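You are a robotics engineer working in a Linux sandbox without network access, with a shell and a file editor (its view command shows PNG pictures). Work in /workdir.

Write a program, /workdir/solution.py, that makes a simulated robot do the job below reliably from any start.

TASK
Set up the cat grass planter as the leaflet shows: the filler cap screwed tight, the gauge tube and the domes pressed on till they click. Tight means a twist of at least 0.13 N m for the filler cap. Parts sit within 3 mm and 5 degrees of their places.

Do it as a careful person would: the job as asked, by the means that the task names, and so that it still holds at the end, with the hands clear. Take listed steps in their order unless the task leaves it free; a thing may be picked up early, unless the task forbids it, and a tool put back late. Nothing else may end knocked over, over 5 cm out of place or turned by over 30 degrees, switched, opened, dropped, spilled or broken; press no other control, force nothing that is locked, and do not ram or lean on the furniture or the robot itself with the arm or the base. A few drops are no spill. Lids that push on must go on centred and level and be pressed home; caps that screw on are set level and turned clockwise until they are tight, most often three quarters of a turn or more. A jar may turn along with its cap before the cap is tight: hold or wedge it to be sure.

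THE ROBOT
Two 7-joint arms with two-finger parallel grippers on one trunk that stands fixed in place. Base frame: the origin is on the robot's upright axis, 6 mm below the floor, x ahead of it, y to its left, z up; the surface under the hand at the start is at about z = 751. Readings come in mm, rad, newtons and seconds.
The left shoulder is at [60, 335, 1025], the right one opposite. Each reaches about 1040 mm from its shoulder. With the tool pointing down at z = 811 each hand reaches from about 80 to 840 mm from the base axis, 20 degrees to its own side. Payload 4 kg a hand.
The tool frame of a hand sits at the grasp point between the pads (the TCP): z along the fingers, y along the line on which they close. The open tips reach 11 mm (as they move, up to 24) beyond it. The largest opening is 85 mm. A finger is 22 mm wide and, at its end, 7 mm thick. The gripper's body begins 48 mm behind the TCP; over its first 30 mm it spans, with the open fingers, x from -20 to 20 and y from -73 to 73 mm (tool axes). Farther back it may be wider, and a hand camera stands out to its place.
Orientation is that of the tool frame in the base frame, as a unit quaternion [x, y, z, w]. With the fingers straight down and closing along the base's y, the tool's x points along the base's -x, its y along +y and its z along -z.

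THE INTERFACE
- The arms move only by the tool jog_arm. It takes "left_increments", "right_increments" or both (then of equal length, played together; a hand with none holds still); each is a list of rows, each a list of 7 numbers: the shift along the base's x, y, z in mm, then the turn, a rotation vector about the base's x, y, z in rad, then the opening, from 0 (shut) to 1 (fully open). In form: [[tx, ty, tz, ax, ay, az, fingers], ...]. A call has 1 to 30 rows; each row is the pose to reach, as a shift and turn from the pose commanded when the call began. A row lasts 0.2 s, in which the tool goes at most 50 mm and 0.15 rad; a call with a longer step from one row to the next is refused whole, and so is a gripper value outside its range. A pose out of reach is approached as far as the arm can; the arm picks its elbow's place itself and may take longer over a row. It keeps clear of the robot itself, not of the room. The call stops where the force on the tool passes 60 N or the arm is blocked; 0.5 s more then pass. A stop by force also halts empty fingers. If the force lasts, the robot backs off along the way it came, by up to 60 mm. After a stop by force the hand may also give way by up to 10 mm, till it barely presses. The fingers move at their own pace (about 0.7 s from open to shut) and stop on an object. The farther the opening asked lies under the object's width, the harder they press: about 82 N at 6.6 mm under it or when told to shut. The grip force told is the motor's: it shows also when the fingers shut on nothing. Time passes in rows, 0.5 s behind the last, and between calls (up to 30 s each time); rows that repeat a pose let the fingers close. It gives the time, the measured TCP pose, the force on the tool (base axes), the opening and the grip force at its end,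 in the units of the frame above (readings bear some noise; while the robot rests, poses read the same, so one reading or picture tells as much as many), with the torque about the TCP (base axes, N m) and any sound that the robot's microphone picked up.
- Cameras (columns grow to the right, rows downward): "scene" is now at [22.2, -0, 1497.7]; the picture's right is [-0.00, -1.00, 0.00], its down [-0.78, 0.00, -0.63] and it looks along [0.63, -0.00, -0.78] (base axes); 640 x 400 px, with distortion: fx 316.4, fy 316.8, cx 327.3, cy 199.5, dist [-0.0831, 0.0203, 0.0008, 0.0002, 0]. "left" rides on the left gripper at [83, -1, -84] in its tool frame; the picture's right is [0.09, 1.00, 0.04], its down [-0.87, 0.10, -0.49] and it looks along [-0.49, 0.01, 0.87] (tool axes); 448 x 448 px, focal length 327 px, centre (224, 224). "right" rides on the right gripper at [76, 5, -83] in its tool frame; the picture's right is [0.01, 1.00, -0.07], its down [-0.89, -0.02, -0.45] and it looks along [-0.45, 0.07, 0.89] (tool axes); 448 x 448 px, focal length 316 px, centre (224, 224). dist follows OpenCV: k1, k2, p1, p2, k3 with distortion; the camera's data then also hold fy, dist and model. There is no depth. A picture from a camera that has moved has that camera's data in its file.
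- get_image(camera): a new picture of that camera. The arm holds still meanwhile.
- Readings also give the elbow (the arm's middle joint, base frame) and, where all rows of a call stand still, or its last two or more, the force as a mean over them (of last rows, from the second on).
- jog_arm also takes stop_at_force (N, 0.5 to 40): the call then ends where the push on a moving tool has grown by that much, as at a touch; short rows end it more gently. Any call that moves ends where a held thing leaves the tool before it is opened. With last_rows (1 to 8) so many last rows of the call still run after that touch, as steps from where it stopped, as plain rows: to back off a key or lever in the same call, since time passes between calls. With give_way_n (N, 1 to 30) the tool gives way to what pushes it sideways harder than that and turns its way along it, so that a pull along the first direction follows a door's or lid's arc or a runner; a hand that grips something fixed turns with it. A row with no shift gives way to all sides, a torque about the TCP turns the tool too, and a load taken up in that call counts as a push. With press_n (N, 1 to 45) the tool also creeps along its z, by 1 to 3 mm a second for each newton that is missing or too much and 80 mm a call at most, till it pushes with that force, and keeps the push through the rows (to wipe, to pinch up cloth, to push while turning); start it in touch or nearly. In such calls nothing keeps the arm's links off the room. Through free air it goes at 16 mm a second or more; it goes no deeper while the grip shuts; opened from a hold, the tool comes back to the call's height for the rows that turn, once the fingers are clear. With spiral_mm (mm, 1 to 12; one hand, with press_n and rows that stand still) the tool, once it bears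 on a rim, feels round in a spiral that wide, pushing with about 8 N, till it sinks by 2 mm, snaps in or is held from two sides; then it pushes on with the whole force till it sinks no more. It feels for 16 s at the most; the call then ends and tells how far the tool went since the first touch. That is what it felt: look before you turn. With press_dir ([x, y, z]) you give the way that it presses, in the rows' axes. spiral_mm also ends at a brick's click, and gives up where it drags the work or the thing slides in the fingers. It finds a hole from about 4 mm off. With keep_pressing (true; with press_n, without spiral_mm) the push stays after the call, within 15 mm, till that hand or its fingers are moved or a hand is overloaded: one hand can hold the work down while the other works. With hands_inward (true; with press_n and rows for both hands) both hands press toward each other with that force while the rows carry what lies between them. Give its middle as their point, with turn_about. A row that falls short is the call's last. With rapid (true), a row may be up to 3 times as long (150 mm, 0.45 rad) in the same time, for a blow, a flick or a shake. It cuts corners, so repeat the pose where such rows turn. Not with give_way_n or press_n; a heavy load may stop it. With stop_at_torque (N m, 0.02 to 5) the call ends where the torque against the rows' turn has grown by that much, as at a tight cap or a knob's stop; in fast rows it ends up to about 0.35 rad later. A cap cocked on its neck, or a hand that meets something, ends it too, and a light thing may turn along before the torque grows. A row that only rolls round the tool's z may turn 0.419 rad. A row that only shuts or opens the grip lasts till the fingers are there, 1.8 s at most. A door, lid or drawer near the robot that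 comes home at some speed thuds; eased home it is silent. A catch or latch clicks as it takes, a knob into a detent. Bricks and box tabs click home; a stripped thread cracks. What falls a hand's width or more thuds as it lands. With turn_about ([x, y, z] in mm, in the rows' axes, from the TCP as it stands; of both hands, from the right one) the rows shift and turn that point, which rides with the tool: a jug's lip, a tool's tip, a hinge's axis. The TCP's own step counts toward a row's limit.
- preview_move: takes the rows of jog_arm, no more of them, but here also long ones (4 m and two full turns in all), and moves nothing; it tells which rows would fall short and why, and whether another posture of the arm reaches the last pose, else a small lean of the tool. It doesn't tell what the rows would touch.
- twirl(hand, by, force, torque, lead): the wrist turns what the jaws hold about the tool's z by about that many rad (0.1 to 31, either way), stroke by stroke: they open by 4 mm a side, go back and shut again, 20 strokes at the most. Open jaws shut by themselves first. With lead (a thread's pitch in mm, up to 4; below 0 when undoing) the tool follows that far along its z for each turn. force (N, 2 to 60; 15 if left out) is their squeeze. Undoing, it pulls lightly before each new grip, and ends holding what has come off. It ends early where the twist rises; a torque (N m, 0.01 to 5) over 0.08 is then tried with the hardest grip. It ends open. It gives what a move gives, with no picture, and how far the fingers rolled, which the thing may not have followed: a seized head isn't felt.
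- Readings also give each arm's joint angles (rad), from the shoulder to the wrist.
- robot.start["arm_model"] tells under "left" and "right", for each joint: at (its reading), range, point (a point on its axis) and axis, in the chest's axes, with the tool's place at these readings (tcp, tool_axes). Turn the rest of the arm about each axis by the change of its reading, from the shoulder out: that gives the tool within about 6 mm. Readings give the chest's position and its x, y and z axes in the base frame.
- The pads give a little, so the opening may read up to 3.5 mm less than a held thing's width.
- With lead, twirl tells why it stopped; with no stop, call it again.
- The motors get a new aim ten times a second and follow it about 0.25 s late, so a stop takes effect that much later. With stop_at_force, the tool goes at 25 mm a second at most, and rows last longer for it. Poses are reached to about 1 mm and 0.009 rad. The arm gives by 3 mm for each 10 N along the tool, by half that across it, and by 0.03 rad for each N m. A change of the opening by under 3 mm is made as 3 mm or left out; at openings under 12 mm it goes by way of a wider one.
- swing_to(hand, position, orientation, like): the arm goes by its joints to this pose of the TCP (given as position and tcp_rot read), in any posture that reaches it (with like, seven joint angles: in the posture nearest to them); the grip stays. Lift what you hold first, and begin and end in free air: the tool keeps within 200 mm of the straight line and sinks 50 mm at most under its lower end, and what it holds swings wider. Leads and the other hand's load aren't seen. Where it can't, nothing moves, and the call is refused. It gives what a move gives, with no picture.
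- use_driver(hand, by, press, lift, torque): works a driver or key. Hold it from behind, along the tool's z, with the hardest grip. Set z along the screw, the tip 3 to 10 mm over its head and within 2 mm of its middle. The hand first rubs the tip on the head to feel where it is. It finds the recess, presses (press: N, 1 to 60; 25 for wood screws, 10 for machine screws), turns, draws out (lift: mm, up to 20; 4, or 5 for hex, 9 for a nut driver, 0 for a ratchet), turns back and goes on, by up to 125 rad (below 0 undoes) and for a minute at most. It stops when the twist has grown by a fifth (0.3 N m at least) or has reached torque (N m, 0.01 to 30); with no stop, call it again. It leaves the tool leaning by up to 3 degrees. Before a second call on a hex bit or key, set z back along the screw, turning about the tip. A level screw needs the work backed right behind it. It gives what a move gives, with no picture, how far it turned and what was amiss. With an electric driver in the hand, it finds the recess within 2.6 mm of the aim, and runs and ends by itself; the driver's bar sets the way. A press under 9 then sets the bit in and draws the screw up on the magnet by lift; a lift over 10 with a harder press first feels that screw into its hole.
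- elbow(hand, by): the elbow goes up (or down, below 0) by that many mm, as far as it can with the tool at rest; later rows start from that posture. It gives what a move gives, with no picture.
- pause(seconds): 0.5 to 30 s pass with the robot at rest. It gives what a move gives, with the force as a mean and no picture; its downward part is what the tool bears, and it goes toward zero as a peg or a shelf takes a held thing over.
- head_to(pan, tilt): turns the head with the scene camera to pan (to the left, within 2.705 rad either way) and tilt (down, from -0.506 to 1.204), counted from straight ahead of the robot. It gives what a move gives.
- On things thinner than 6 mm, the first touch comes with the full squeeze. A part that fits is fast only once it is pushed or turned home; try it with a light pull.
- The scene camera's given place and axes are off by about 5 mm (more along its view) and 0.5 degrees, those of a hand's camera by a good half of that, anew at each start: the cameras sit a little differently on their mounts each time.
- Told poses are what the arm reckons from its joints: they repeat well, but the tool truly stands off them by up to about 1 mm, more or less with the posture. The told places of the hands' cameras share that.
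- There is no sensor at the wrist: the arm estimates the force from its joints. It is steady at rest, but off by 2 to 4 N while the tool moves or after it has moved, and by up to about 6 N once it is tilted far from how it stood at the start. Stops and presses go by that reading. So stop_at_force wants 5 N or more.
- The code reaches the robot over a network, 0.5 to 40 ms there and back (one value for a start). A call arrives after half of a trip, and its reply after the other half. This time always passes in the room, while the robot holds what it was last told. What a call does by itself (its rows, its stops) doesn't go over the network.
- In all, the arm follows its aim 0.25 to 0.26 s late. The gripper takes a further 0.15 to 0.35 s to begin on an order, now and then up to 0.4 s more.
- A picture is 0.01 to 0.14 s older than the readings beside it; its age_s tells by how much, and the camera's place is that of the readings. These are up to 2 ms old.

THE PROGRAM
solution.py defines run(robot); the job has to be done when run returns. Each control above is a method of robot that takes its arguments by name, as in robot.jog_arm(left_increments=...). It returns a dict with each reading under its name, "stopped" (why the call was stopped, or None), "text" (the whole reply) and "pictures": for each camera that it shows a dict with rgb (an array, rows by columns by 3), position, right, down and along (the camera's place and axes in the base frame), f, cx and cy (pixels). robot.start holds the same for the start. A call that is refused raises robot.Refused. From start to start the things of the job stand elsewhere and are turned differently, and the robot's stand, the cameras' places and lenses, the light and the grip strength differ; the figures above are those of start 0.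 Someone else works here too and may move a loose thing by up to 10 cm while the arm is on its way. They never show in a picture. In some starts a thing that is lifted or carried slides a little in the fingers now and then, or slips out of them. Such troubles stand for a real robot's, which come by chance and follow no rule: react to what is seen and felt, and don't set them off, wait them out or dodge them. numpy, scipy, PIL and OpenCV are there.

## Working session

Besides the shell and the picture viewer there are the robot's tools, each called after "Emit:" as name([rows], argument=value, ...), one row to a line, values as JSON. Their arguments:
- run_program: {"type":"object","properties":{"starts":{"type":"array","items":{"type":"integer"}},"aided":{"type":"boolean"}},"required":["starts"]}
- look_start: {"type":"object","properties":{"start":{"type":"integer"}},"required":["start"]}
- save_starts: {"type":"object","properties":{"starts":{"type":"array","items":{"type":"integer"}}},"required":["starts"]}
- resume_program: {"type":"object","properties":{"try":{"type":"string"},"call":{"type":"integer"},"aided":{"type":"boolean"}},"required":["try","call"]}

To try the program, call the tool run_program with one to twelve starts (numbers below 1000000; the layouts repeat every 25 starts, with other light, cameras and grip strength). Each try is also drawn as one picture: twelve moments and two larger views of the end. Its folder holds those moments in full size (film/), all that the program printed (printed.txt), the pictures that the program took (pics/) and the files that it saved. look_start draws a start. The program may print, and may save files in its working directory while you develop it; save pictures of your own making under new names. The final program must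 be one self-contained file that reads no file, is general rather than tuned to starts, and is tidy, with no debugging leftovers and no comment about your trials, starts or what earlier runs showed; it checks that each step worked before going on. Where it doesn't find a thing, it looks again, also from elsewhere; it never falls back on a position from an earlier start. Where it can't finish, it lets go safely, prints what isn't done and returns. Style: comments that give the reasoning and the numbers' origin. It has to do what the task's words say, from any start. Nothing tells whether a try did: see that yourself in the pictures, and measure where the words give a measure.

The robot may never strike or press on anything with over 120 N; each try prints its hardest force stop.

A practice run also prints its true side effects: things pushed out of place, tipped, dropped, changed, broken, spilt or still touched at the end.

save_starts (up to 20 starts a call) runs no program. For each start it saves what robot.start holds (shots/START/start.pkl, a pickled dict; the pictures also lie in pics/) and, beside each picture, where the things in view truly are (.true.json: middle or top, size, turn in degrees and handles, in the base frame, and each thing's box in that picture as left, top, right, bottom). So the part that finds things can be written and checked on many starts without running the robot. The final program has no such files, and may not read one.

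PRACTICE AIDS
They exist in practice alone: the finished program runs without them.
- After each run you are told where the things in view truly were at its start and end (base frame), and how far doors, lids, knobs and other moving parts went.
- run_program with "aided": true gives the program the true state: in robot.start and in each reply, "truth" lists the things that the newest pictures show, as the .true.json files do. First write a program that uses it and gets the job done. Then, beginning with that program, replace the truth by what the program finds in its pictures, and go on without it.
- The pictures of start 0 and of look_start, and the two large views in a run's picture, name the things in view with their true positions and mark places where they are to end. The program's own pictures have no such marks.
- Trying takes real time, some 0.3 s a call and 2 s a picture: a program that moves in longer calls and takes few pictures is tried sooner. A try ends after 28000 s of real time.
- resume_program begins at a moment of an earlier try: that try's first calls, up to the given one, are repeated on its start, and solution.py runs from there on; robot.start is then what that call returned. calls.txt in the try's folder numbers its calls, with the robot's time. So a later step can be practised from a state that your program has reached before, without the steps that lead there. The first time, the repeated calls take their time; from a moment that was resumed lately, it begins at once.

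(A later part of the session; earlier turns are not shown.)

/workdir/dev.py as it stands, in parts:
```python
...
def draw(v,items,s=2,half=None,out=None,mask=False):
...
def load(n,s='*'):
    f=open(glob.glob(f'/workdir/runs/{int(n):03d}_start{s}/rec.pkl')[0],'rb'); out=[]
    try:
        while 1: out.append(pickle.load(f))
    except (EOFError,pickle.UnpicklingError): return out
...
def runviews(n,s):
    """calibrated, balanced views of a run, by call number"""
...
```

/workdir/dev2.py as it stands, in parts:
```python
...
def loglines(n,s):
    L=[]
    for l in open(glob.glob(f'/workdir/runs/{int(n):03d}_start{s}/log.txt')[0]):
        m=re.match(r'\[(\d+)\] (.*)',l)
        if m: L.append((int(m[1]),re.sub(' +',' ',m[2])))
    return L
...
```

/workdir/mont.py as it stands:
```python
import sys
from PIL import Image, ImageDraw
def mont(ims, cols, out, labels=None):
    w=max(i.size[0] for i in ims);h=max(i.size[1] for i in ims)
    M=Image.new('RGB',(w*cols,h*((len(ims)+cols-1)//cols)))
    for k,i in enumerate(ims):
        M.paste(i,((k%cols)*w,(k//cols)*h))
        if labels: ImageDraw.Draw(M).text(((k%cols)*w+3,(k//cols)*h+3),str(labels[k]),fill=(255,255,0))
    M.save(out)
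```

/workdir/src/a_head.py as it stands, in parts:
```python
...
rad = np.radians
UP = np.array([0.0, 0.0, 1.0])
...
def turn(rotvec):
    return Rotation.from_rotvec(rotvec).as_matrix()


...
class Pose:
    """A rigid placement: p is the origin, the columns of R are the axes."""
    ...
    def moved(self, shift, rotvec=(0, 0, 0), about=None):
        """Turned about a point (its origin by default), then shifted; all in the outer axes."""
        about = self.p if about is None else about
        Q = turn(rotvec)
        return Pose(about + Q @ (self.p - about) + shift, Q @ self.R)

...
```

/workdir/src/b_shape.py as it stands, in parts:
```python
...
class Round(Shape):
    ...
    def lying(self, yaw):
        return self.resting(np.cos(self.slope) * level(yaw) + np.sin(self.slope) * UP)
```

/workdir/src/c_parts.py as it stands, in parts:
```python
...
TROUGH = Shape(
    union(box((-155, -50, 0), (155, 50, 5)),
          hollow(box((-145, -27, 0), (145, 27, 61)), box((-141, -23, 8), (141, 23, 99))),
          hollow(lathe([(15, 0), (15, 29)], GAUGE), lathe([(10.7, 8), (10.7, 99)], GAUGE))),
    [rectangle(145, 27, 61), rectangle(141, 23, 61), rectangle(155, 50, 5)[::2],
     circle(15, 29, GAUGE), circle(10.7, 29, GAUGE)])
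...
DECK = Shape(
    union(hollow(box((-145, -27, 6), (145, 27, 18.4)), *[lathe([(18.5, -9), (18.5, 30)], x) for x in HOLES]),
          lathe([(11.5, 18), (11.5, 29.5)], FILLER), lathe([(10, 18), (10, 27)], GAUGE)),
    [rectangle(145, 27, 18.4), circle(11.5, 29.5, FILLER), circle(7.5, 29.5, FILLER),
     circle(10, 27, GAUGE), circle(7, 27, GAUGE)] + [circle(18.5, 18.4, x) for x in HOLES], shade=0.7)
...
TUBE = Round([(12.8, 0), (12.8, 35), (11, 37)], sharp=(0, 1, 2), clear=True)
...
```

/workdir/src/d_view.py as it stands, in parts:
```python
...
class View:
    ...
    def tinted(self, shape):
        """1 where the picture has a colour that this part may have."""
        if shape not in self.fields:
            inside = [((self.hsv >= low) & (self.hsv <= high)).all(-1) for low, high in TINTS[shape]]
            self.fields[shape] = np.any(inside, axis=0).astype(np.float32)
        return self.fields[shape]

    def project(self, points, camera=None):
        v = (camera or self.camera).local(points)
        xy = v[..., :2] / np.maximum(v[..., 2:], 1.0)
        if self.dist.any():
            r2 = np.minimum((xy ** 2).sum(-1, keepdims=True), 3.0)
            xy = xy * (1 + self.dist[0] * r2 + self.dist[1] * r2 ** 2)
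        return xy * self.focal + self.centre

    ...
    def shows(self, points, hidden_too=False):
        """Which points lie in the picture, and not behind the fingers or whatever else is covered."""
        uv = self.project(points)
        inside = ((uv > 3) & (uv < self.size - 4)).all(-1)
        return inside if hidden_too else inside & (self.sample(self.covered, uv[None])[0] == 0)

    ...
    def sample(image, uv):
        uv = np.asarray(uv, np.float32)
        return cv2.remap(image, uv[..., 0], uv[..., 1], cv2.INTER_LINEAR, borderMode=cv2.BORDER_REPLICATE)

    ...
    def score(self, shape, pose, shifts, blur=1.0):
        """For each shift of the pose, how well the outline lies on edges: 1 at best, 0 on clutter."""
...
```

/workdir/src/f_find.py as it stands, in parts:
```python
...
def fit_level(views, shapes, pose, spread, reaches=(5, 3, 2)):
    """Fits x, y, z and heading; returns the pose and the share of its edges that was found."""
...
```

```bash
cd /workdir && sed -n '/== gauge tube/,$p' runs/032_start313/log.txt | sed 's/  */ /g' | cut -c1-150 | head -24; echo; sed -n '/== gauge tube/,$p' runs/032_start311/log.txt | grep -v "examine \|glance\|grip" | sed 's/  */ /g' | cut -c1-140 | head -110
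```

```text
[116] == gauge tube
[122] examine [0.62 0.33 0.61 0.67 0.66 0.63 0.64] [0, 0, 0, 0, 0]
[122] examined tube [ 599.14 -298.85 770.57] lean 90 to 154 q 0.62
[125] plan right tube 2.8 True [154. -45.] 41.7 [-15. 45.] at [ 598.1 -298.77 770.31] lean 90 to 154
[130] glance tube [-0.19 -0.05 0.13] q 0.15
[133] found tube [ 599. -300. 769.] lean 90 q 0.59 hue 0
[137] examine [0.62 0.47 0.6 0.68 0.66 0.62 0.61] [0, 0, 0, 0, 0]
[137] examined tube [ 599.07 -299.24 767.3 ] lean 91 to 155 q 0.62
[140] plan right tube 2.9 True [155. -45.] 41.7 [-15. 46.] at [ 599.53 -299.23 767.56] lean 91 to 155
[143] glance tube [ 2.68 -2.67 0.13] q 0.14
[146] found tube [ 599. -299. 771.] lean 90 q 0.61 hue 0
[150] examine [0.61 0.47 0.62 0.65 0.68 0.62 0.61] [0, 0, 0, 0, 0]
[150] examined tube [ 598.95 -298.65 770.58] lean 90 to 155 q 0.61
[153] plan right tube 2.8 True [154. -45.] 41.7 [-15. 45.] at [ 598.2 -298.95 770.37] lean 90 to 154
[158] glance tube [-0.28 0.49 0.19] q 0.15
[161] found tube [ 599. -300. 771.] lean 90 q 0.57 hue 0
[165] examine [0.61 0.46 0.62 0.63 0.67 0.62 0.61] [0, 0, 0, 0, 0]
[165] examined tube [ 598.9 -298.88 770.6 ] lean 90 to 155 q 0.61
[168] plan right tube 2.8 True [154. -45.] 41.7 [-15. 45.] at [ 597.94 -298.8 770.35] lean 90 to 154
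[173] glance tube [-0.46 0.33 0.2 ] q 0.10
[176] found tube [ 599. -300. 771.] lean 90 q 0.57 hue 0
[180] examine [0.61 0.46 0.63 0.63 0.67 0.62 0.61] [0, 0, 0, 0, 0]
[180] examined tube [ 598.79 -298.98 770.6 ] lean 90 to 155 q 0.61
[183] plan right tube 2.8 True [154. -45.] 41.7 [-15. 45.] at [ 597.96 -298.93 770.4 ] lean 90 to 154

[189] == gauge tube
[195] examined tube [ 581.93 -299.14 767.16] lean 90 to -180 q 0.65
[198] plan right tube 4.3 True [-180. -45.] 41.7 [-30. 45.] at [ 582.51 -299.11 767.65] lean 90 to -180
[208] hold [ 0.34 -0.06 -0.31] -0.3 0.75 q 0.76
[208] hold [ 1.62 -0.13 -1.73] -0.7 0.70 q 0.87
[208] base [ 6.04 -2. 0.11] -0.04 q 0.28
[210] hold [-0.03 0. -0.49] -0.3 0.68 q 0.69
[210] hold [ 1.42 -0.06 -2.06] -0.5 0.67 q 0.83
[210] base [ 2.43 -3.53 0.17] -0.11 q 0.79
[214] inserted [0.25 1.16 9.51] [ 0.2 -0.9 3.1]
[216] hold [ 0.42 0.03 -0.31] -0.4 0.81 q 0.82
[216] hold [ 1.46 -0.03 -1.56] -0.7 1.00 q 0.84
[216] base [-0.75 -0.14 -0.05] 0.77 q 0.35
[219] inserted [ 0.61 1.04 12.21] [ 0. -0.9 4.1]
[221] hold [-0.19 0.08 -0.17] -0.2 0.60 q 0.61
[221] hold [-1.12 -0.01 -1.85] -1.2 0.21 q 0.38
[222] set down [-0.09 0.62 0.26] lean 90
[230] examined tube [625.04 26.33 767.04] lean 90 to 92 q 0.56
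[232] plan left tube 2.9 True [ 90. -30.] 41.7 [-90. 60.] at [625.1 26.6 766.86] lean 90 to 90
[240] hold [ 0.58 0.08 -0.38] -0.7 0.78 q 0.80
[240] hold [ 0.83 -0.05 -0.59] -2.0 0.77 q 0.93
[240] base [-0.07 -5.19 -0.01] 0.24 q 0.43
[242] hold [ 0.95 0.12 -0.15] -0.6 0.81 q 0.83
[242] hold [ 1.24 0.12 -0.34] -1.1 0.67 q 0.83
[242] base [2.02 0.86 0.19] -0.05 q 0.72
[246] inserted [-0.1 -0.51 17.37] [-3.1 3.5 2.3]
[249] hold [-0.26 0.2 -0.27] -0.1 0.76 q 0.77
[249] hold [ 0.04 0.22 -0.79] 0.0 0.65 q 0.78
[250] set down [-1.14 0.14 0.12] lean 90
[256] examined tube [629.45 54.99 767.04] lean 90 to -122 q 0.57
[258] plan left tube 1.7 True [-123. -38.] 41.7 [-75. 52.] at [627.66 56.99 766.92] lean 90 to -123
[265] hold [ 0.26 -0.1 0.15] -0.0 0.68 q 0.69
[265] hold [-0.27 -0.09 1.11] -0.7 0.53 q 0.68
[265] base [-0.84 -4.4 0.03] 0.52 q 0.48
[268] inserted [ 0.28 -0.33 15.66] [-3.5 1.4 2.5]
[271] hold [-0.6 -0.02 -0.05] 0.3 0.22 q 0.23
[271] hold [-2.18 -0.05 0.99] 1.8 0.28 q 0.47
[272] set down [-0.49 -0.23 0.92] lean 90
[278] examined tube [628.25 57.01 767.09] lean 90 to -87 q 0.61
[282] plan right tube 1.7 True [-89. -45.] 41.7 [-30. 45.] at [627.46 55.47 766.92] lean 90 to -89
[289] hold [-0.15 0.05 -0.54] -0.3 0.83 q 0.84
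[289] hold [ 0.63 0.17 -1.6 ] -0.7 0.70 q 0.86
[289] base [-1.17 0.12 -0.11] 0.21 q 0.41
[292] inserted [ 0.24 0.26 19.3 ] [ 0.2 -0.9 3.5]
[294] hold [-0.05 0.12 -0.64] -0.5 0.82 q 0.84
[294] hold [ 0.62 0.14 -1.33] -0.6 1.03 q 0.86
[294] base [-0.01 0.43 -0.18] -0.00 q 0.40
[297] inserted [ 0.54 -0.46 20.45] [-1.8 -0.4 4. ]
[299] hold [ 0.04 0.04 -0.5 ] -0.3 0.83 q 0.84
[299] hold [ 0.76 0.06 -1.36] -0.5 -0.16 q 0.87
[299] base [ 0.54 0.01 -0.06] 0.05 q 0.41
[302] inserted [ 0.59 0.56 19.61] [-0.3 -0.6 2.7]
[304] hold [ 0.15 0.04 -0.41] -0.3 0.83 q 0.84
[304] hold [ 0.89 0.1 -1.29] -0.5 0.72 q 0.87
[304] base [ 0.48 0.12 -0.09] 0.28 q 0.42
[307] inserted [ 0.35 -0.12 19.53] [-0.9 -0.7 5.2]
[309] hold [ 0.24 -0.15 -0.01] 0.1 0.88 q 0.88
[309] hold [ 0.75 -0.16 -0.66] 0.4 0.71 q 0.85
[309] base [ 0.14 -0.42 -0.1 ] -0.00 q 0.42
[312] inserted [ 0.59 0.03 19.62] [-1.1 -0.6 4.4]
[314] hold [-0.12 0.07 -0.57] -0.3 0.80 q 0.81
[314] hold [-7.54 -0. 5.22] -3.1 0.19 q 0.49
[315] set down [ 0.3 -0.08 3.45] lean 0
[319] plan right tube 0.2 True [30. 10.] 41.7 [15. 10.] at [624.69 25.41 772.84] lean 0 to -165
[326] hold [-0.35 0.07 -0.63] 0.4 0.45 q 0.47
[326] hold [-0.33 -0.15 -0.87] 2.7 0.54 q 0.72
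[326] base [ 1.09 0.9 -0. ] -0.40 q 0.33
[328] hold [-0.47 -0.02 -0.78] 0.3 0.53 q 0.55
[328] hold [-0.07 0.01 -1.24] 2.9 0.56 q 0.74
[328] base [1.96 2.21 0.2 ] -0.73 q 0.80
[332] inserted [ 0.67 -0.23 17.74] [ 0.4 -0.7 2.5]
[334] hold [ 0.43 0.05 -0.14] 0.3 0.43 q 0.44
[334] hold [ 0.46 0.12 -0.13] 1.9 0.45 q 0.60
[335] set down [0.46 0.41 0.49] lean 180
[343] examined tube [624.81 25.7 772.85] lean 180 to -5 q 0.59
[345] plan left tube 9.7 False [30. 55.] 41.7 [ 60. -35.] at [625.97 26.5 772.95] lean 180 to -92
[352] hold [ 0.92 -0.09 -0.02] -0.5 0.81 q 0.83
[352] hold [ 0.87 -0.08 0.13] -1.2 0.70 q 0.85
[353] set down [-0.36 -0.41 0.29] lean 90
[359] examined tube [626.27 24.58 767.09] lean 90 to -114 q 0.45
[361] doubt tube [626.27 24.58 767.09] [ 3.89 -1.07 0.02] q 0.57
[361] plan left tube 1.9 True [-123. -30.] 41.7 [ 0. 60.] at [628.1 23.9 767.23] lean 90 to -123
[368] hold [-0.03 -0.08 0.02] -0.0 0.65 q 0.66
[368] hold [-0.4 -0.06 0.69] -0.6 0.50 q 0.64
[368] base [6.69 6.13 0.15] 0.52 q 0.47
[371] inserted [ 0.27 -0.6 17.23] [-1.9 3. 0. ]
[373] hold [-0.64 0.13 -0.3 ] -0.0 0.57 q 0.58
[373] hold [-2. 0.09 -0.31] 2.8 0.42 q 0.61
[374] set down [-0.28 0.9 0.83] lean 90
[380] examined tube [623.85 26.83 767.04] lean 90 to -122 q 0.57
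[382] plan left tube 1.9 True [-122. -30.] 41.7 [ 0. 60.] at [623.96 26.79 766.88] lean 90 to -122
[389] hold [ 0.04 -0.06 -0.3 ] -0.4 0.72 q 0.73
[389] hold [-0.27 -0.08 0.32] -1.7 0.64 q 0.79
[389] base [-1.18 -0.6 0.21] 0.52 q 0.49
[392] inserted [ 0.08 0. 19.23] [-2.7 1.1 0.2]
[394] hold [ 0.49 -0.11 -0.06] -0.3 0.80 q 0.82
[394] hold [ 0.28 -0.07 0.53] -1.4 0.96 q 0.79
[394] base [ 0.47 -0.05 0.25] 0.23 q 0.50
[397] inserted [ 1.04 -0.8 18.71] [-3. 2.1 -0.3]
[399] hold [-0.93 -0.13 -0.54] -0.2 0.72 q 0.74
[399] hold [-1.08 -0.11 -0.34] -0.6 0.60 q 0.75
[400] set down [-0.36 0.29 0.61] lean 90
[406] examined tube [624.13 25.56 767.02] lean 90 to -118 q 0.56
[408] plan left tube 1.8 True [-118. -30.] 41.7 [ 0. 60.] at [623.73 26.4 767.15] lean 90 to -118
[415] hold [-1. -0.02 -0.1 ] 0.3 0.74 q 0.76
[415] hold [-1.46 -0.03 0.37] 0.4 0.74 q 0.89
[415] base [ 0.01 -0.12 0.21] 0.13 q 0.50
[418] inserted [ 0.2 -0.49 16.78] [-2.3 1.6 -0.3]
[420] hold [-0.93 -0.03 -0.2 ] 0.2 0.52 q 0.54
[420] hold [-2.42 -0.06 0.06] 2.7 0.48 q 0.68
```

```bash
cd /workdir && python3 an.py 32 311 | head -32 | cut -c1-160; cat > t34.py <<'EOF'
from dev2 import *
V,T,C=runviews(32,313) if 0 else (None,None,None)
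import dev
def load_upto(n,s,N):
    f=open(glob.glob(f'/workdir/runs/{int(n):03d}_start{s}/rec.pkl')[0],'rb'); return [pickle.load(f) for _ in range(N+1)]
dev.load=lambda n,s: load_upto(n,s,146)
V,T,C=runviews(32,313); del C
p=TUBE.lying(rad(154)).moved([598.1,-298.77,T.p[2]])
ims=[]
for c in (120,122,125,130):
    v=V[c]; skin=p(TUBE.skin); print(c,v.shows(skin).mean(),v.score(TUBE,p,np.zeros((1,3))),v.sample(v.tinted(TUBE),v.project(skin)[None]).mean(), np.median(v.sample(v.hsv,v.project(skin)[None])[0],0), np.median(v.raw/v.rgb*100,(0,1)))
    ims.append(draw(v,[(TUBE,p)] if c!=130 else [],s=1))
mont(ims,4,'pics/a.png')
EOF
python3 t34.py
```

```text
runs/032_start311 {'survey': 1, 'deck': 3, 'gauge tube': 24}
  deck: [63] glance deck [ 6.51 -10.49 0.09] q 0.65
  deck: [95] inserted [0.59 0.38 2.52] [-1.5 0.3 1.2]
  deck: [100] inserted [0.14 0.01 3.23] [-2.4 0.5 1.9]
  deck: [108] base [0.2 0.91 0.13] -0.21 q 0.33
  deck: [110] base [ -7.32 -62.03 0.14] -0.25 q 0.79
  gauge tube: [208] base [ 6.04 -2. 0.11] -0.04 q 0.28
  gauge tube: [210] base [ 2.43 -3.53 0.17] -0.11 q 0.79
  gauge tube: [214] inserted [0.25 1.16 9.51] [ 0.2 -0.9 3.1]
  gauge tube: [216] base [-0.75 -0.14 -0.05] 0.77 q 0.35
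  gauge tube: [219] inserted [ 0.61 1.04 12.21] [ 0. -0.9 4.1]
  gauge tube: [240] base [-0.07 -5.19 -0.01] 0.24 q 0.43
  gauge tube: [246] inserted [-0.1 -0.51 17.37] [-3.1 3.5 2.3]
  gauge tube: [265] base [-0.84 -4.4 0.03] 0.52 q 0.48
  gauge tube: [268] inserted [ 0.28 -0.33 15.66] [-3.5 1.4 2.5]
  gauge tube: [271] hold [-2.18 -0.05 0.99] 1.8 0.28 q 0.47
  gauge tube: [289] base [-1.17 0.12 -0.11] 0.21 q 0.41
  gauge tube: [292] inserted [ 0.24 0.26 19.3 ] [ 0.2 -0.9 3.5]
  gauge tube: [294] base [-0.01 0.43 -0.18] -0.00 q 0.40
  gauge tube: [297] inserted [ 0.54 -0.46 20.45] [-1.8 -0.4 4. ]
  gauge tube: [299] base [ 0.54 0.01 -0.06] 0.05 q 0.41
  gauge tube: [302] inserted [ 0.59 0.56 19.61] [-0.3 -0.6 2.7]
  gauge tube: [304] base [ 0.48 0.12 -0.09] 0.28 q 0.42
  gauge tube: [307] inserted [ 0.35 -0.12 19.53] [-0.9 -0.7 5.2]
  gauge tube: [309] base [ 0.14 -0.42 -0.1 ] -0.00 q 0.42
  gauge tube: [312] inserted [ 0.59 0.03 19.62] [-1.1 -0.6 4.4]
  gauge tube: [326] hold [-0.33 -0.15 -0.87] 2.7 0.54 q 0.72
  gauge tube: [326] base [ 1.09 0.9 -0. ] -0.40 q 0.33
  gauge tube: [332] inserted [ 0.67 -0.23 17.74] [ 0.4 -0.7 2.5]
  gauge tube: [359] examined tube [626.27 24.58 767.09] lean 90 to -114 q 0.45
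  gauge tube: [368] base [6.69 6.13 0.15] 0.52 q 0.47
  gauge tube: [371] inserted [ 0.27 -0.6 17.23] [-1.9 3. 0. ]
120 1.0 [0.58] 0.9103237 [200.41   0.32 108.72] [126.57 123.22 114.18]
122 1.0 [0.67] 0.96079797 [201.66   0.32 105.38] [132.88 130.36 120.24]
125 1.0 [0.81] 1.0 [196.52   0.25 103.28] [120.31 116.82 108.2 ]
130 1.0 [0.72] 0.062444195 [ 95.18   0.14 106.82] [145.76 141.33 130.77]
```

View /workdir/pics/a.png

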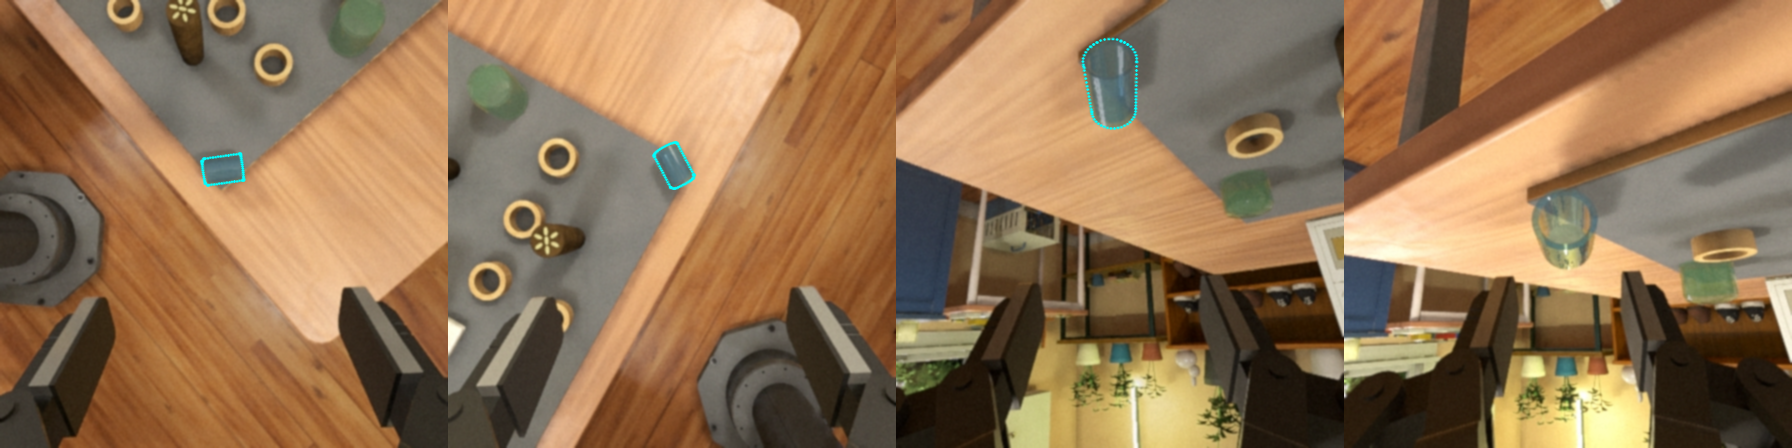

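```bash
cd /workdir && sed -i 's/^def load(n,s=.\*.):/def load(n,s="*",upto=450):/; s/        while 1: out.append(pickle.load(f))/        while len(out)<=upto: out.append(pickle.load(f))\n        return out/' dev.py && python3 tl.py 32 311 56 135 deck trough float pellet cap | cut -c1-230
```

```text
56 get r | base [-0.32 0.13 0. ] 0.16 q 0.82 | centre float [ 0.22 -0.3 -0. ] q 0.82 | == deck
57 jog r [705,-123,967] [15,10] g21
58 swi r [400,-430,1080] [0,12] g21
59 jog l [623,44,885] [-91,0] g85
60 get l | plan left deck 4.3 False [-92. 0.] 70.0 [88. 0.] at [623.43 44.96 769.37] lean 0 to 0
61 jog l [623,45,885] [-91,0] g70
62 jog l [623,45,806] [-92,0] g70 stop_at deck[632,96,771]t0
63 get l | glance deck [ 6.51 -10.49 0.09] q 0.65
64 jog l [624,45,885] [-92,0] g70
65 jog l [544,-10,962] [27,27] g85
66 get l
67 jog l [618,130,962] [-82,27] g85
68 get l | examined deck [629.95 34.04 769.44] lean 0 to 0 q 0.51
69 jog l [630,34,885] [-92,0] g85
70 get l | plan left deck 4.3 False [-92. 0.] 70.0 [88. 0.] at [629.83 34.23 769.79] lean 0 to 0
71 jog l [630,34,884] [-92,0] g70
72 jog l [630,34,807] [-92,0] g70 stop_at
73 get l | glance deck [ 0.01 0.1 -0.22] q 0.63
74 jog l [630,34,783] [-92,0] g70 stop_at
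75 jog l [630,34,784] [-92,0] g54 | grip [0.17 0.07 0.27] 54.0 23.0
76 jog l [630,34,858] [18,0] g54 deck[571,15,845]t1
77 jog l [629,34,839] [88,0] g54 deck[627,-28,826]t0
78 get l | hold [ 0.01 0.03 -0.1 ] -0.3 0.72 q 0.73 | hold [ 0.02 0.02 -0.11] -0.3 0.60 q 0.73
79 jog l [630,33,785] [88,0] g54 STOP stop_at deck[629,-29,774]t1 | set down [ 0.6 -0.86 1.7 ] lean 0
80 jog l [630,34,785] [88,0] g64
81 jog l [630,34,884] [88,0] g64
82 jog l [616,58,966] [88,0] g64
83 swi l [400,430,1079] [0,11] g64
84 jog r [629,24,885] [88,45] g85
85 get r | plan right deck 1.4 True [88. 45.] 70.0 [83. 45.] at [629.82 32.96 769.94] lean 0 to 0
86 jog r [630,23,885] [89,45] g70
87 jog r [629,23,810] [88,45] g70 stop_at
88 get r | glance deck [-0.37 0.75 0.31] q 0.43
89 jog r [629,22,784] [88,45] g70 stop_at
90 jog r [629,22,784] [89,45] g54 | grip [-0.21 -0.51 -0.21] 54.0 22.8
91 jog r [673,9,890] [83,45] g54 deck[667,-42,879]t1
92 get r | hold [ 1.17 0.26 -0.19] -0.5 0.37 q 0.40 | hold [ 1.63 0.1 -1.07] 0.8 0.21 q 0.38 | base [-0.04 0.08 -0.02] 0.01 q 0.98
93 jog r [742,-2,889] [82,46] g54 deck[735,-52,878]t1
94 jog r [742,-2,872] [83,45] g54 stop_at deck[736,-52,861]t1
95 jog r [742,-1,841] [83,46] g54 STOP stop_at deck[736,-52,832]t2 | inserted [0.59 0.38 2.52] [-1.5 0.3 1.2]
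96 jog r [672,6,888] [82,45] g54 deck[665,-44,879]t3
97 get r | hold [ 1.45 0.13 -0.28] -1.3 0.36 q 0.41 | hold [ 1.89 0.03 -0.88] -0.6 0.54 q 0.38 | base [ 0.02 0.23 -0. ] -0.02 q 0.99
98 jog r [741,-1,887] [83,45] g54 deck[735,-51,879]t3
99 jog r [742,-2,871] [82,46] g54 stop_at
100 jog r [742,-2,840] [83,46] g54 STOP stop_at | inserted [0.14 0.01 3.23] [-2.4 0.5 1.9]
101 jog r [672,7,887] [82,45] g54
102 get r | hold [ 1.27 0.01 -0.36] -1.0 0.34 q 0.37 | hold [ 1.78 -0.08 -0.98] -0.9 -0.68 q 0.37 | base [-0.06 -0.12 -0.03] 0.03 q 0.99
103 jog r [741,-1,886] [83,46] g54
104 jog r [743,-2,871] [83,46] g54 stop_at deck[737,-52,863]t2
105 jog r [742,-1,840] [83,46] g54 STOP stop_at | inserted [-0.01 0.75 2.31] [-0.7 0.3 2. ]
106 jog r [742,-2,840] [83,46] g64
107 jog r [742,-2,885] [83,46] g64
108 get r | base [0.2 0.91 0.13] -0.21 q 0.33
109 jog r [664,-30,1080] [27,22] g85
110 get r | base [ -7.32 -62.03 0.14] -0.25 q 0.79
111 jog r [742,-3,884] [83,46] g63 | centre deck [0.03 0.1 0. ] q 0.81 | == filler cap
112 jog r [724,-24,965] [83,46] g63
113 swi r [400,-430,1080] [0,11] g63
114 jog l [739,380,886] [45,20] g68
115 get l | doubt dome [625.74 293.85 771.71] [ 1.01 1.39 -0.03] q 0.34 | plan left cap 0.4 True [45. 20.] 47.5 [-15. 20.] at [744.28 384.79 763.21] lean 0 to 83
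116 jog l [740,381,887] [45,20] g48
117 jog l [740,380,804] [45,20] g48 stop_at
118 get l | glance cap [-0.38 0.03 -0.05] q 0.93
119 jog l [740,381,783] [45,20] g48 stop_at
120 jog l [740,381,783] [45,20] g32 | grip [ 0.38 0.67 -0.11] 32.0 18.3
121 jog l [713,74,889] [-15,20] g32 float[729,-130,804]t5 pellet[734,-190,790]t2 cap[717,72,871]t1 trough[742,-19,787]t0
122 get l | hold [-0.34 -0.09 0.22] 0.2 0.75 q 0.76 | hold [-0.69 -0.08 0.74] 0.7 0.67 q 0.82 | base [-0.1 -0.73 0.11] 0.35 q 0.63
123 jog l [746,65,889] [-15,20] g32 cap[750,63,870]t0
124 jog l [746,64,876] [-15,19] g32 stop_at cap[751,63,858]t0
125 jog l [746,65,864] [-15,19] g32 STOP stop_at deck[735,-54,832]t2 cap[751,63,846]t2 | inserted [0.18 0.24 0.49] [-0.1 1.6 0.2]
126 jog l [746,65,864] [-15,19] g41
127 jog l [745,65,897] [-15,19] g41 | screw left [20. 23.52 90. ]
128 jog l [745,60,896] [24,20] g45
129 get l | base [-0.42 0.75 -0.01] -0.20 q 0.68
130 jog l [746,62,883] [23,20] g45 stop_at
131 jog l [745,61,863] [24,20] g45 stop_at
132 jog l [745,61,864] [24,20] g45
133 jog l [745,61,864] [24,21] g32
134 jog l [746,62,864] [24,21] g32 press_n
135 jog l [749,69,862] [-66,22] g32 stop_at float[731,-130,804]t5 | twist 90 90 False 0.01 [-2.5 2.3 12.9] 32.0 38.7
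```

```bash
cd /workdir && cat > t35.py <<'EOF'
from dev2 import *
for n,s in [(32,311),(31,296),(32,302),(32,303),(32,307),(32,312),(31,299),(31,301)]:
    V,T,C=runviews(n,s); del C
    L=loglines(n,s); calls=[(c,l.split()[0]) for c,l in L if 'deck' in l and l.split()[0] in('plan','glance','examined','centre')]
    for c,k in calls:
        v=V.get(c); t=[t for t in v.truth if t['name']=='bamboo deck'] if v else None
        if not t: continue
        t=t[0]; p=Pose(np.array(t['centre'])-UP*15.3,turn(UP*rad(t['yaw'])))
        q=[[fit_level([v],[DECK],(p*Pose([d,0,0])).moved(0,UP*f),[3,3,.5,rad(2)])[1] for d in (0,-62,62,-124,124)] for f in (0,np.pi)]
        print(s,c,k,np.round(q[0],2),np.round(q[1],2))
    del V
EOF
python3 t35.py; grep -h -B1 "centre deck" runs/0{27,30,31,32}*/log.txt | grep base | sed 's/.*base//; s/  */ /g' | tr '\n' ';'
```

```text
311 60 plan [0.94 0.68 0.5  0.56 0.37] [0.83 0.68 0.51 0.54 0.38]
311 63 glance [0.92 0.65 0.63 0.51 0.5 ] [0.83 0.66 0.64 0.53 0.52]
311 68 examined [0.98 0.56 0.5  0.44 0.4 ] [0.81 0.51 0.51 0.43 0.39]
311 70 plan [0.96 0.62 0.52 0.5  0.36] [0.81 0.6  0.52 0.5  0.34]
311 73 glance [0.93 0.63 0.67 0.48 0.54] [0.85 0.64 0.69 0.47 0.55]
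311 85 plan [0.89 0.52 0.56 0.32 0.3 ] [0.75 0.53 0.55 0.3  0.23]
311 88 glance [0.68 0.43 0.43 0.35 0.2 ] [0.63 0.45 0.41 0.34 0.2 ]
296 48 plan [0.96 0.63 0.54 0.52 0.39] [0.77 0.63 0.57 0.52 0.42]
296 51 glance [0.88 0.68 0.67 0.51 0.5 ] [0.81 0.67 0.66 0.51 0.53]
296 62 examined [0.95 0.49 0.45 0.41 0.32] [0.77 0.49 0.5  0.39 0.39]
296 64 plan [0.96 0.64 0.53 0.52 0.39] [0.77 0.64 0.56 0.52 0.44]
296 67 glance [0.88 0.7  0.66 0.5  0.5 ] [0.8  0.68 0.66 0.5  0.53]
296 78 centre [0.92 0.7  0.57 0.58 0.46] [0.79 0.7  0.57 0.58 0.5 ]
302 44 plan [0.99 0.64 0.63 0.5  0.49] [0.79 0.63 0.64 0.51 0.52]
302 47 glance [0.93 0.74 0.64 0.59 0.52] [0.87 0.71 0.67 0.59 0.53]
302 58 centre [0.88 0.72 0.55 0.6  0.44] [0.75 0.7  0.55 0.61 0.48]
303 47 plan [0.95 0.65 0.48 0.52 0.42] [0.75 0.6  0.48 0.53 0.42]
303 50 glance [0.89 0.71 0.68 0.58 0.53] [0.88 0.68 0.69 0.57 0.54]
303 61 centre [0.92 0.72 0.56 0.6  0.49] [0.82 0.68 0.57 0.59 0.47]
307 44 plan [0.87 0.59 0.47 0.5  0.41] [0.73 0.55 0.47 0.48 0.41]
307 47 glance [0.84 0.62 0.61 0.5  0.52] [0.76 0.59 0.6  0.47 0.51]
307 57 centre [0.91 0.66 0.56 0.54 0.5 ] [0.81 0.61 0.58 0.52 0.49]
312 48 plan [0.96 0.51 0.72 0.33 0.55] [0.86 0.5  0.71 0.32 0.58]
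312 51 glance [0.97 0.68 0.7  0.56 0.58] [0.95 0.67 0.7  0.56 0.58]
312 61 centre [0.94 0.64 0.67 0.53 0.55] [0.82 0.62 0.7  0.52 0.56]
299 48 plan [0.95 0.58 0.66 0.46 0.55] [0.8  0.57 0.67 0.42 0.55]
299 51 glance [0.9  0.69 0.66 0.53 0.48] [0.85 0.71 0.7  0.51 0.49]
299 61 centre [0.89 0.59 0.7  0.5  0.57] [0.84 0.61 0.72 0.47 0.58]
301 46 plan [0.93 0.63 0.6  0.54 0.48] [0.77 0.64 0.61 0.48 0.46]
301 49 glance [0.91 0.69 0.7  0.58 0.56] [0.91 0.64 0.71 0.54 0.57]
301 59 centre [0.85 0.61 0.66 0.54 0.55] [0.84 0.61 0.67 0.51 0.55]
 [ 0.21 -0.21 -0.57] 0.05 q 0.83; [ 0.03 0. -0.35] -0.11 q 0.75; [ 0.08 0.37 -0.06] 0.02 q 0.92; [ 0.34 0.07 -0.69] -0.27 q 0.80; [-0.09 0.11 0.03] -0.41 q 0.93; [-0.28 0.11 -0.01] 0.14 q 0.88; [-0.43 0.07 -0.34] 0.08 q 0.82; [ 0.5 -0.01 -0.04] 0.04 q 0.84; [-0.49 0.01 -0.31] -0.21 q 0.95; [ 0.34 -0.75 -0.48] 0.13 q 0.82; [ 0.57 0.29 -0.71] 0.11 q 0.88; [-0.13 -0.44 -0.51] 0.03 q 0.77; [-0.12 0.92 -0.56] 0.13 q 0.88; [ 0.17 0.17 -0.37] -0.16 q 0.81; [-0.03 -0.03 -0.69] 0.20 q 0.84; [-0.01 0.67 -0.37] 0.06 q 0.78; [ 0.49 -0.02 -0.36] 0.08 q 0.84; [ 0.03 -0.1 -0.25] 0.29 q 0.75; [ 0.62 0.02 -0.62] 0.23 q 0.91; [ 0.67 -0.47 -0.72] -0.05 q 0.85; [ 0.51 -0.2 -0.53] -0.04 q 0.82; [ 0.55 -0.37 -0.79] -0.13 q 0.81; [ 0.6 0.06 -0.31] 0.01 q 0.72; [ 0.29 0.22 -0.75] 0.24 q 0.85; [ 0.44 0.24 -0.29] 0.06 q 0.80; [ 0.23 -0.34 -0.73] 0.26 q 0.86; [-0.33 -0.71 -0.65] 0.17 q 0.82; [-0.15 0.11 -0.34] -0.11 q 0.86; [-0.66 0.01 -0.49] 0.02 q 0.88; [-0.21 0.03 -0.51] -0.17 q 0.95; [ 0.35 -0.04 -0.61] 0.02 q 0.84; [-0.15 0.25 -0.72] -0.43 q 0.86; [-0.14 0.12 -0.45] -0.05 q 0.82; [ 0.45 -0.04 -0.61] -0.13 q 0.81; [ 0.06 0.24 -0.11] 0.17 q 0.87; [ 0.34 0.84 -0.37] 0.12 q 0.87; [-0.66 0.36 -0.58] 0.04 q 0.84; [ 0.51 0.28 -0.7 ] 0.13 q 0.87; [ 0.48 -0.43 -0.61] 0.11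 q 0.78; [-0.12 0.27 -0.47] 0.22 q 0.81; [ 0.51 0.55 -0.13] 0.03 q 0.87; [ 0.18 -0.01 -0.86] -0.18 q 0.85; [ 0.33 -0.13 -0.65] -0.17 q 0.84; [ 0.56 -0.2 -0.63] 0.02 q 0.76; [-0.1 -0.06 -0.44] -0.11 q 0.85; [ -7.32 -62.03 0.14] -0.25 q 0.79; [ 0.04 0.15 -0.32] -0.08 q 0.93; [-0.18 -0.48 -0.51] 0.18 q 0.75;
```

```bash
cd /workdir && cat > t36.py <<'EOF'
from dev2 import *
V,T,C=runviews(32,311)
for i in range(100,124):
    r=C[i][2]; print(i,[(t['name'][:6],np.round(t['centre']).astype(int).tolist()) for t in r.get('truth') or [] if t['name'] in('grass trough','level float')],end='; ')
mont([draw(V[c],[(TROUGH,T)],s=1) for c in (102,108,110,122)],4,'pics/a.png')
EOF
python3 t36.py; grep -h "found deck" runs/0{26,27,30,31,32}*/log.txt | awk '{printf "%s ", $(NF-2)}'
```

```text
100 [('level ', [729, -104, 804]), ('grass ', [744, 10, 787])]; 101 [('level ', [729, -104, 804]), ('grass ', [744, 10, 787])]; 102 [('level ', [729, -104, 804]), ('grass ', [744, 10, 787])]; 103 [('level ', [729, -104, 804]), ('grass ', [744, 10, 787])]; 104 [('level ', [729, -104, 804]), ('grass ', [744, 10, 787])]; 105 [('level ', [729, -104, 804]), ('grass ', [744, 10, 787])]; 106 [('level ', [729, -104, 804]), ('grass ', [744, 10, 787])]; 107 [('level ', [729, -104, 804]), ('grass ', [744, 10, 787])]; 108 [('level ', [729, -104, 804]), ('grass ', [744, 10, 787])]; 109 [('level ', [729, -104, 804]), ('grass ', [744, 10, 787])]; 110 [('level ', [729, -104, 804]), ('grass ', [744, 10, 787])]; 111 [('level ', [729, -104, 804]), ('grass ', [744, 10, 787])]; 112 [('level ', [729, -104, 804]), ('grass ', [744, 10, 787])]; 113 [('level ', [729, -104, 804])]; 114 [('level ', [729, -104, 804]), ('grass ', [744, 10, 787])]; 115 [('level ', [729, -104, 804]), ('grass ', [744, 10, 787])]; 116 [('level ',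 [729, -104, 804]), ('grass ', [744, 10, 787])]; 117 [('level ', [729, -104, 804]), ('grass ', [744, 10, 787])]; 118 [('level ', [729, -104, 804]), ('grass ', [744, 10, 787])]; 119 [('level ', [729, -104, 804]), ('grass ', [744, 10, 787])]; 120 [('level ', [729, -104, 804]), ('grass ', [744, 10, 787])]; 121 [('level ', [729, -130, 804]), ('grass ', [742, -19, 787])]; 122 [('level ', [729, -130, 804]), ('grass ', [742, -19, 787])]; 123 [('level ', [729, -130, 804]), ('grass ', [742, -19, 787])]; 0.95 0.97 0.96 0.98 0.89 0.96 0.88 0.94 0.97 0.96 0.97 0.97 0.98 0.93 0.97 0.95 0.98 0.94 0.97 0.98 0.94 0.93 0.87 0.98 0.96 0.92 0.96 0.98 0.95 0.92 0.97 0.96 0.96 0.98 0.95 0.95 0.97 0.92 0.97 0.99 0.89 0.91 0.94 0.96 0.97 0.97 0.98 0.96 0.96 0.97 0.88 0.97 0.97 0.94 0.95 0.95 0.93 0.97 0.93 0.91 0.94 
```

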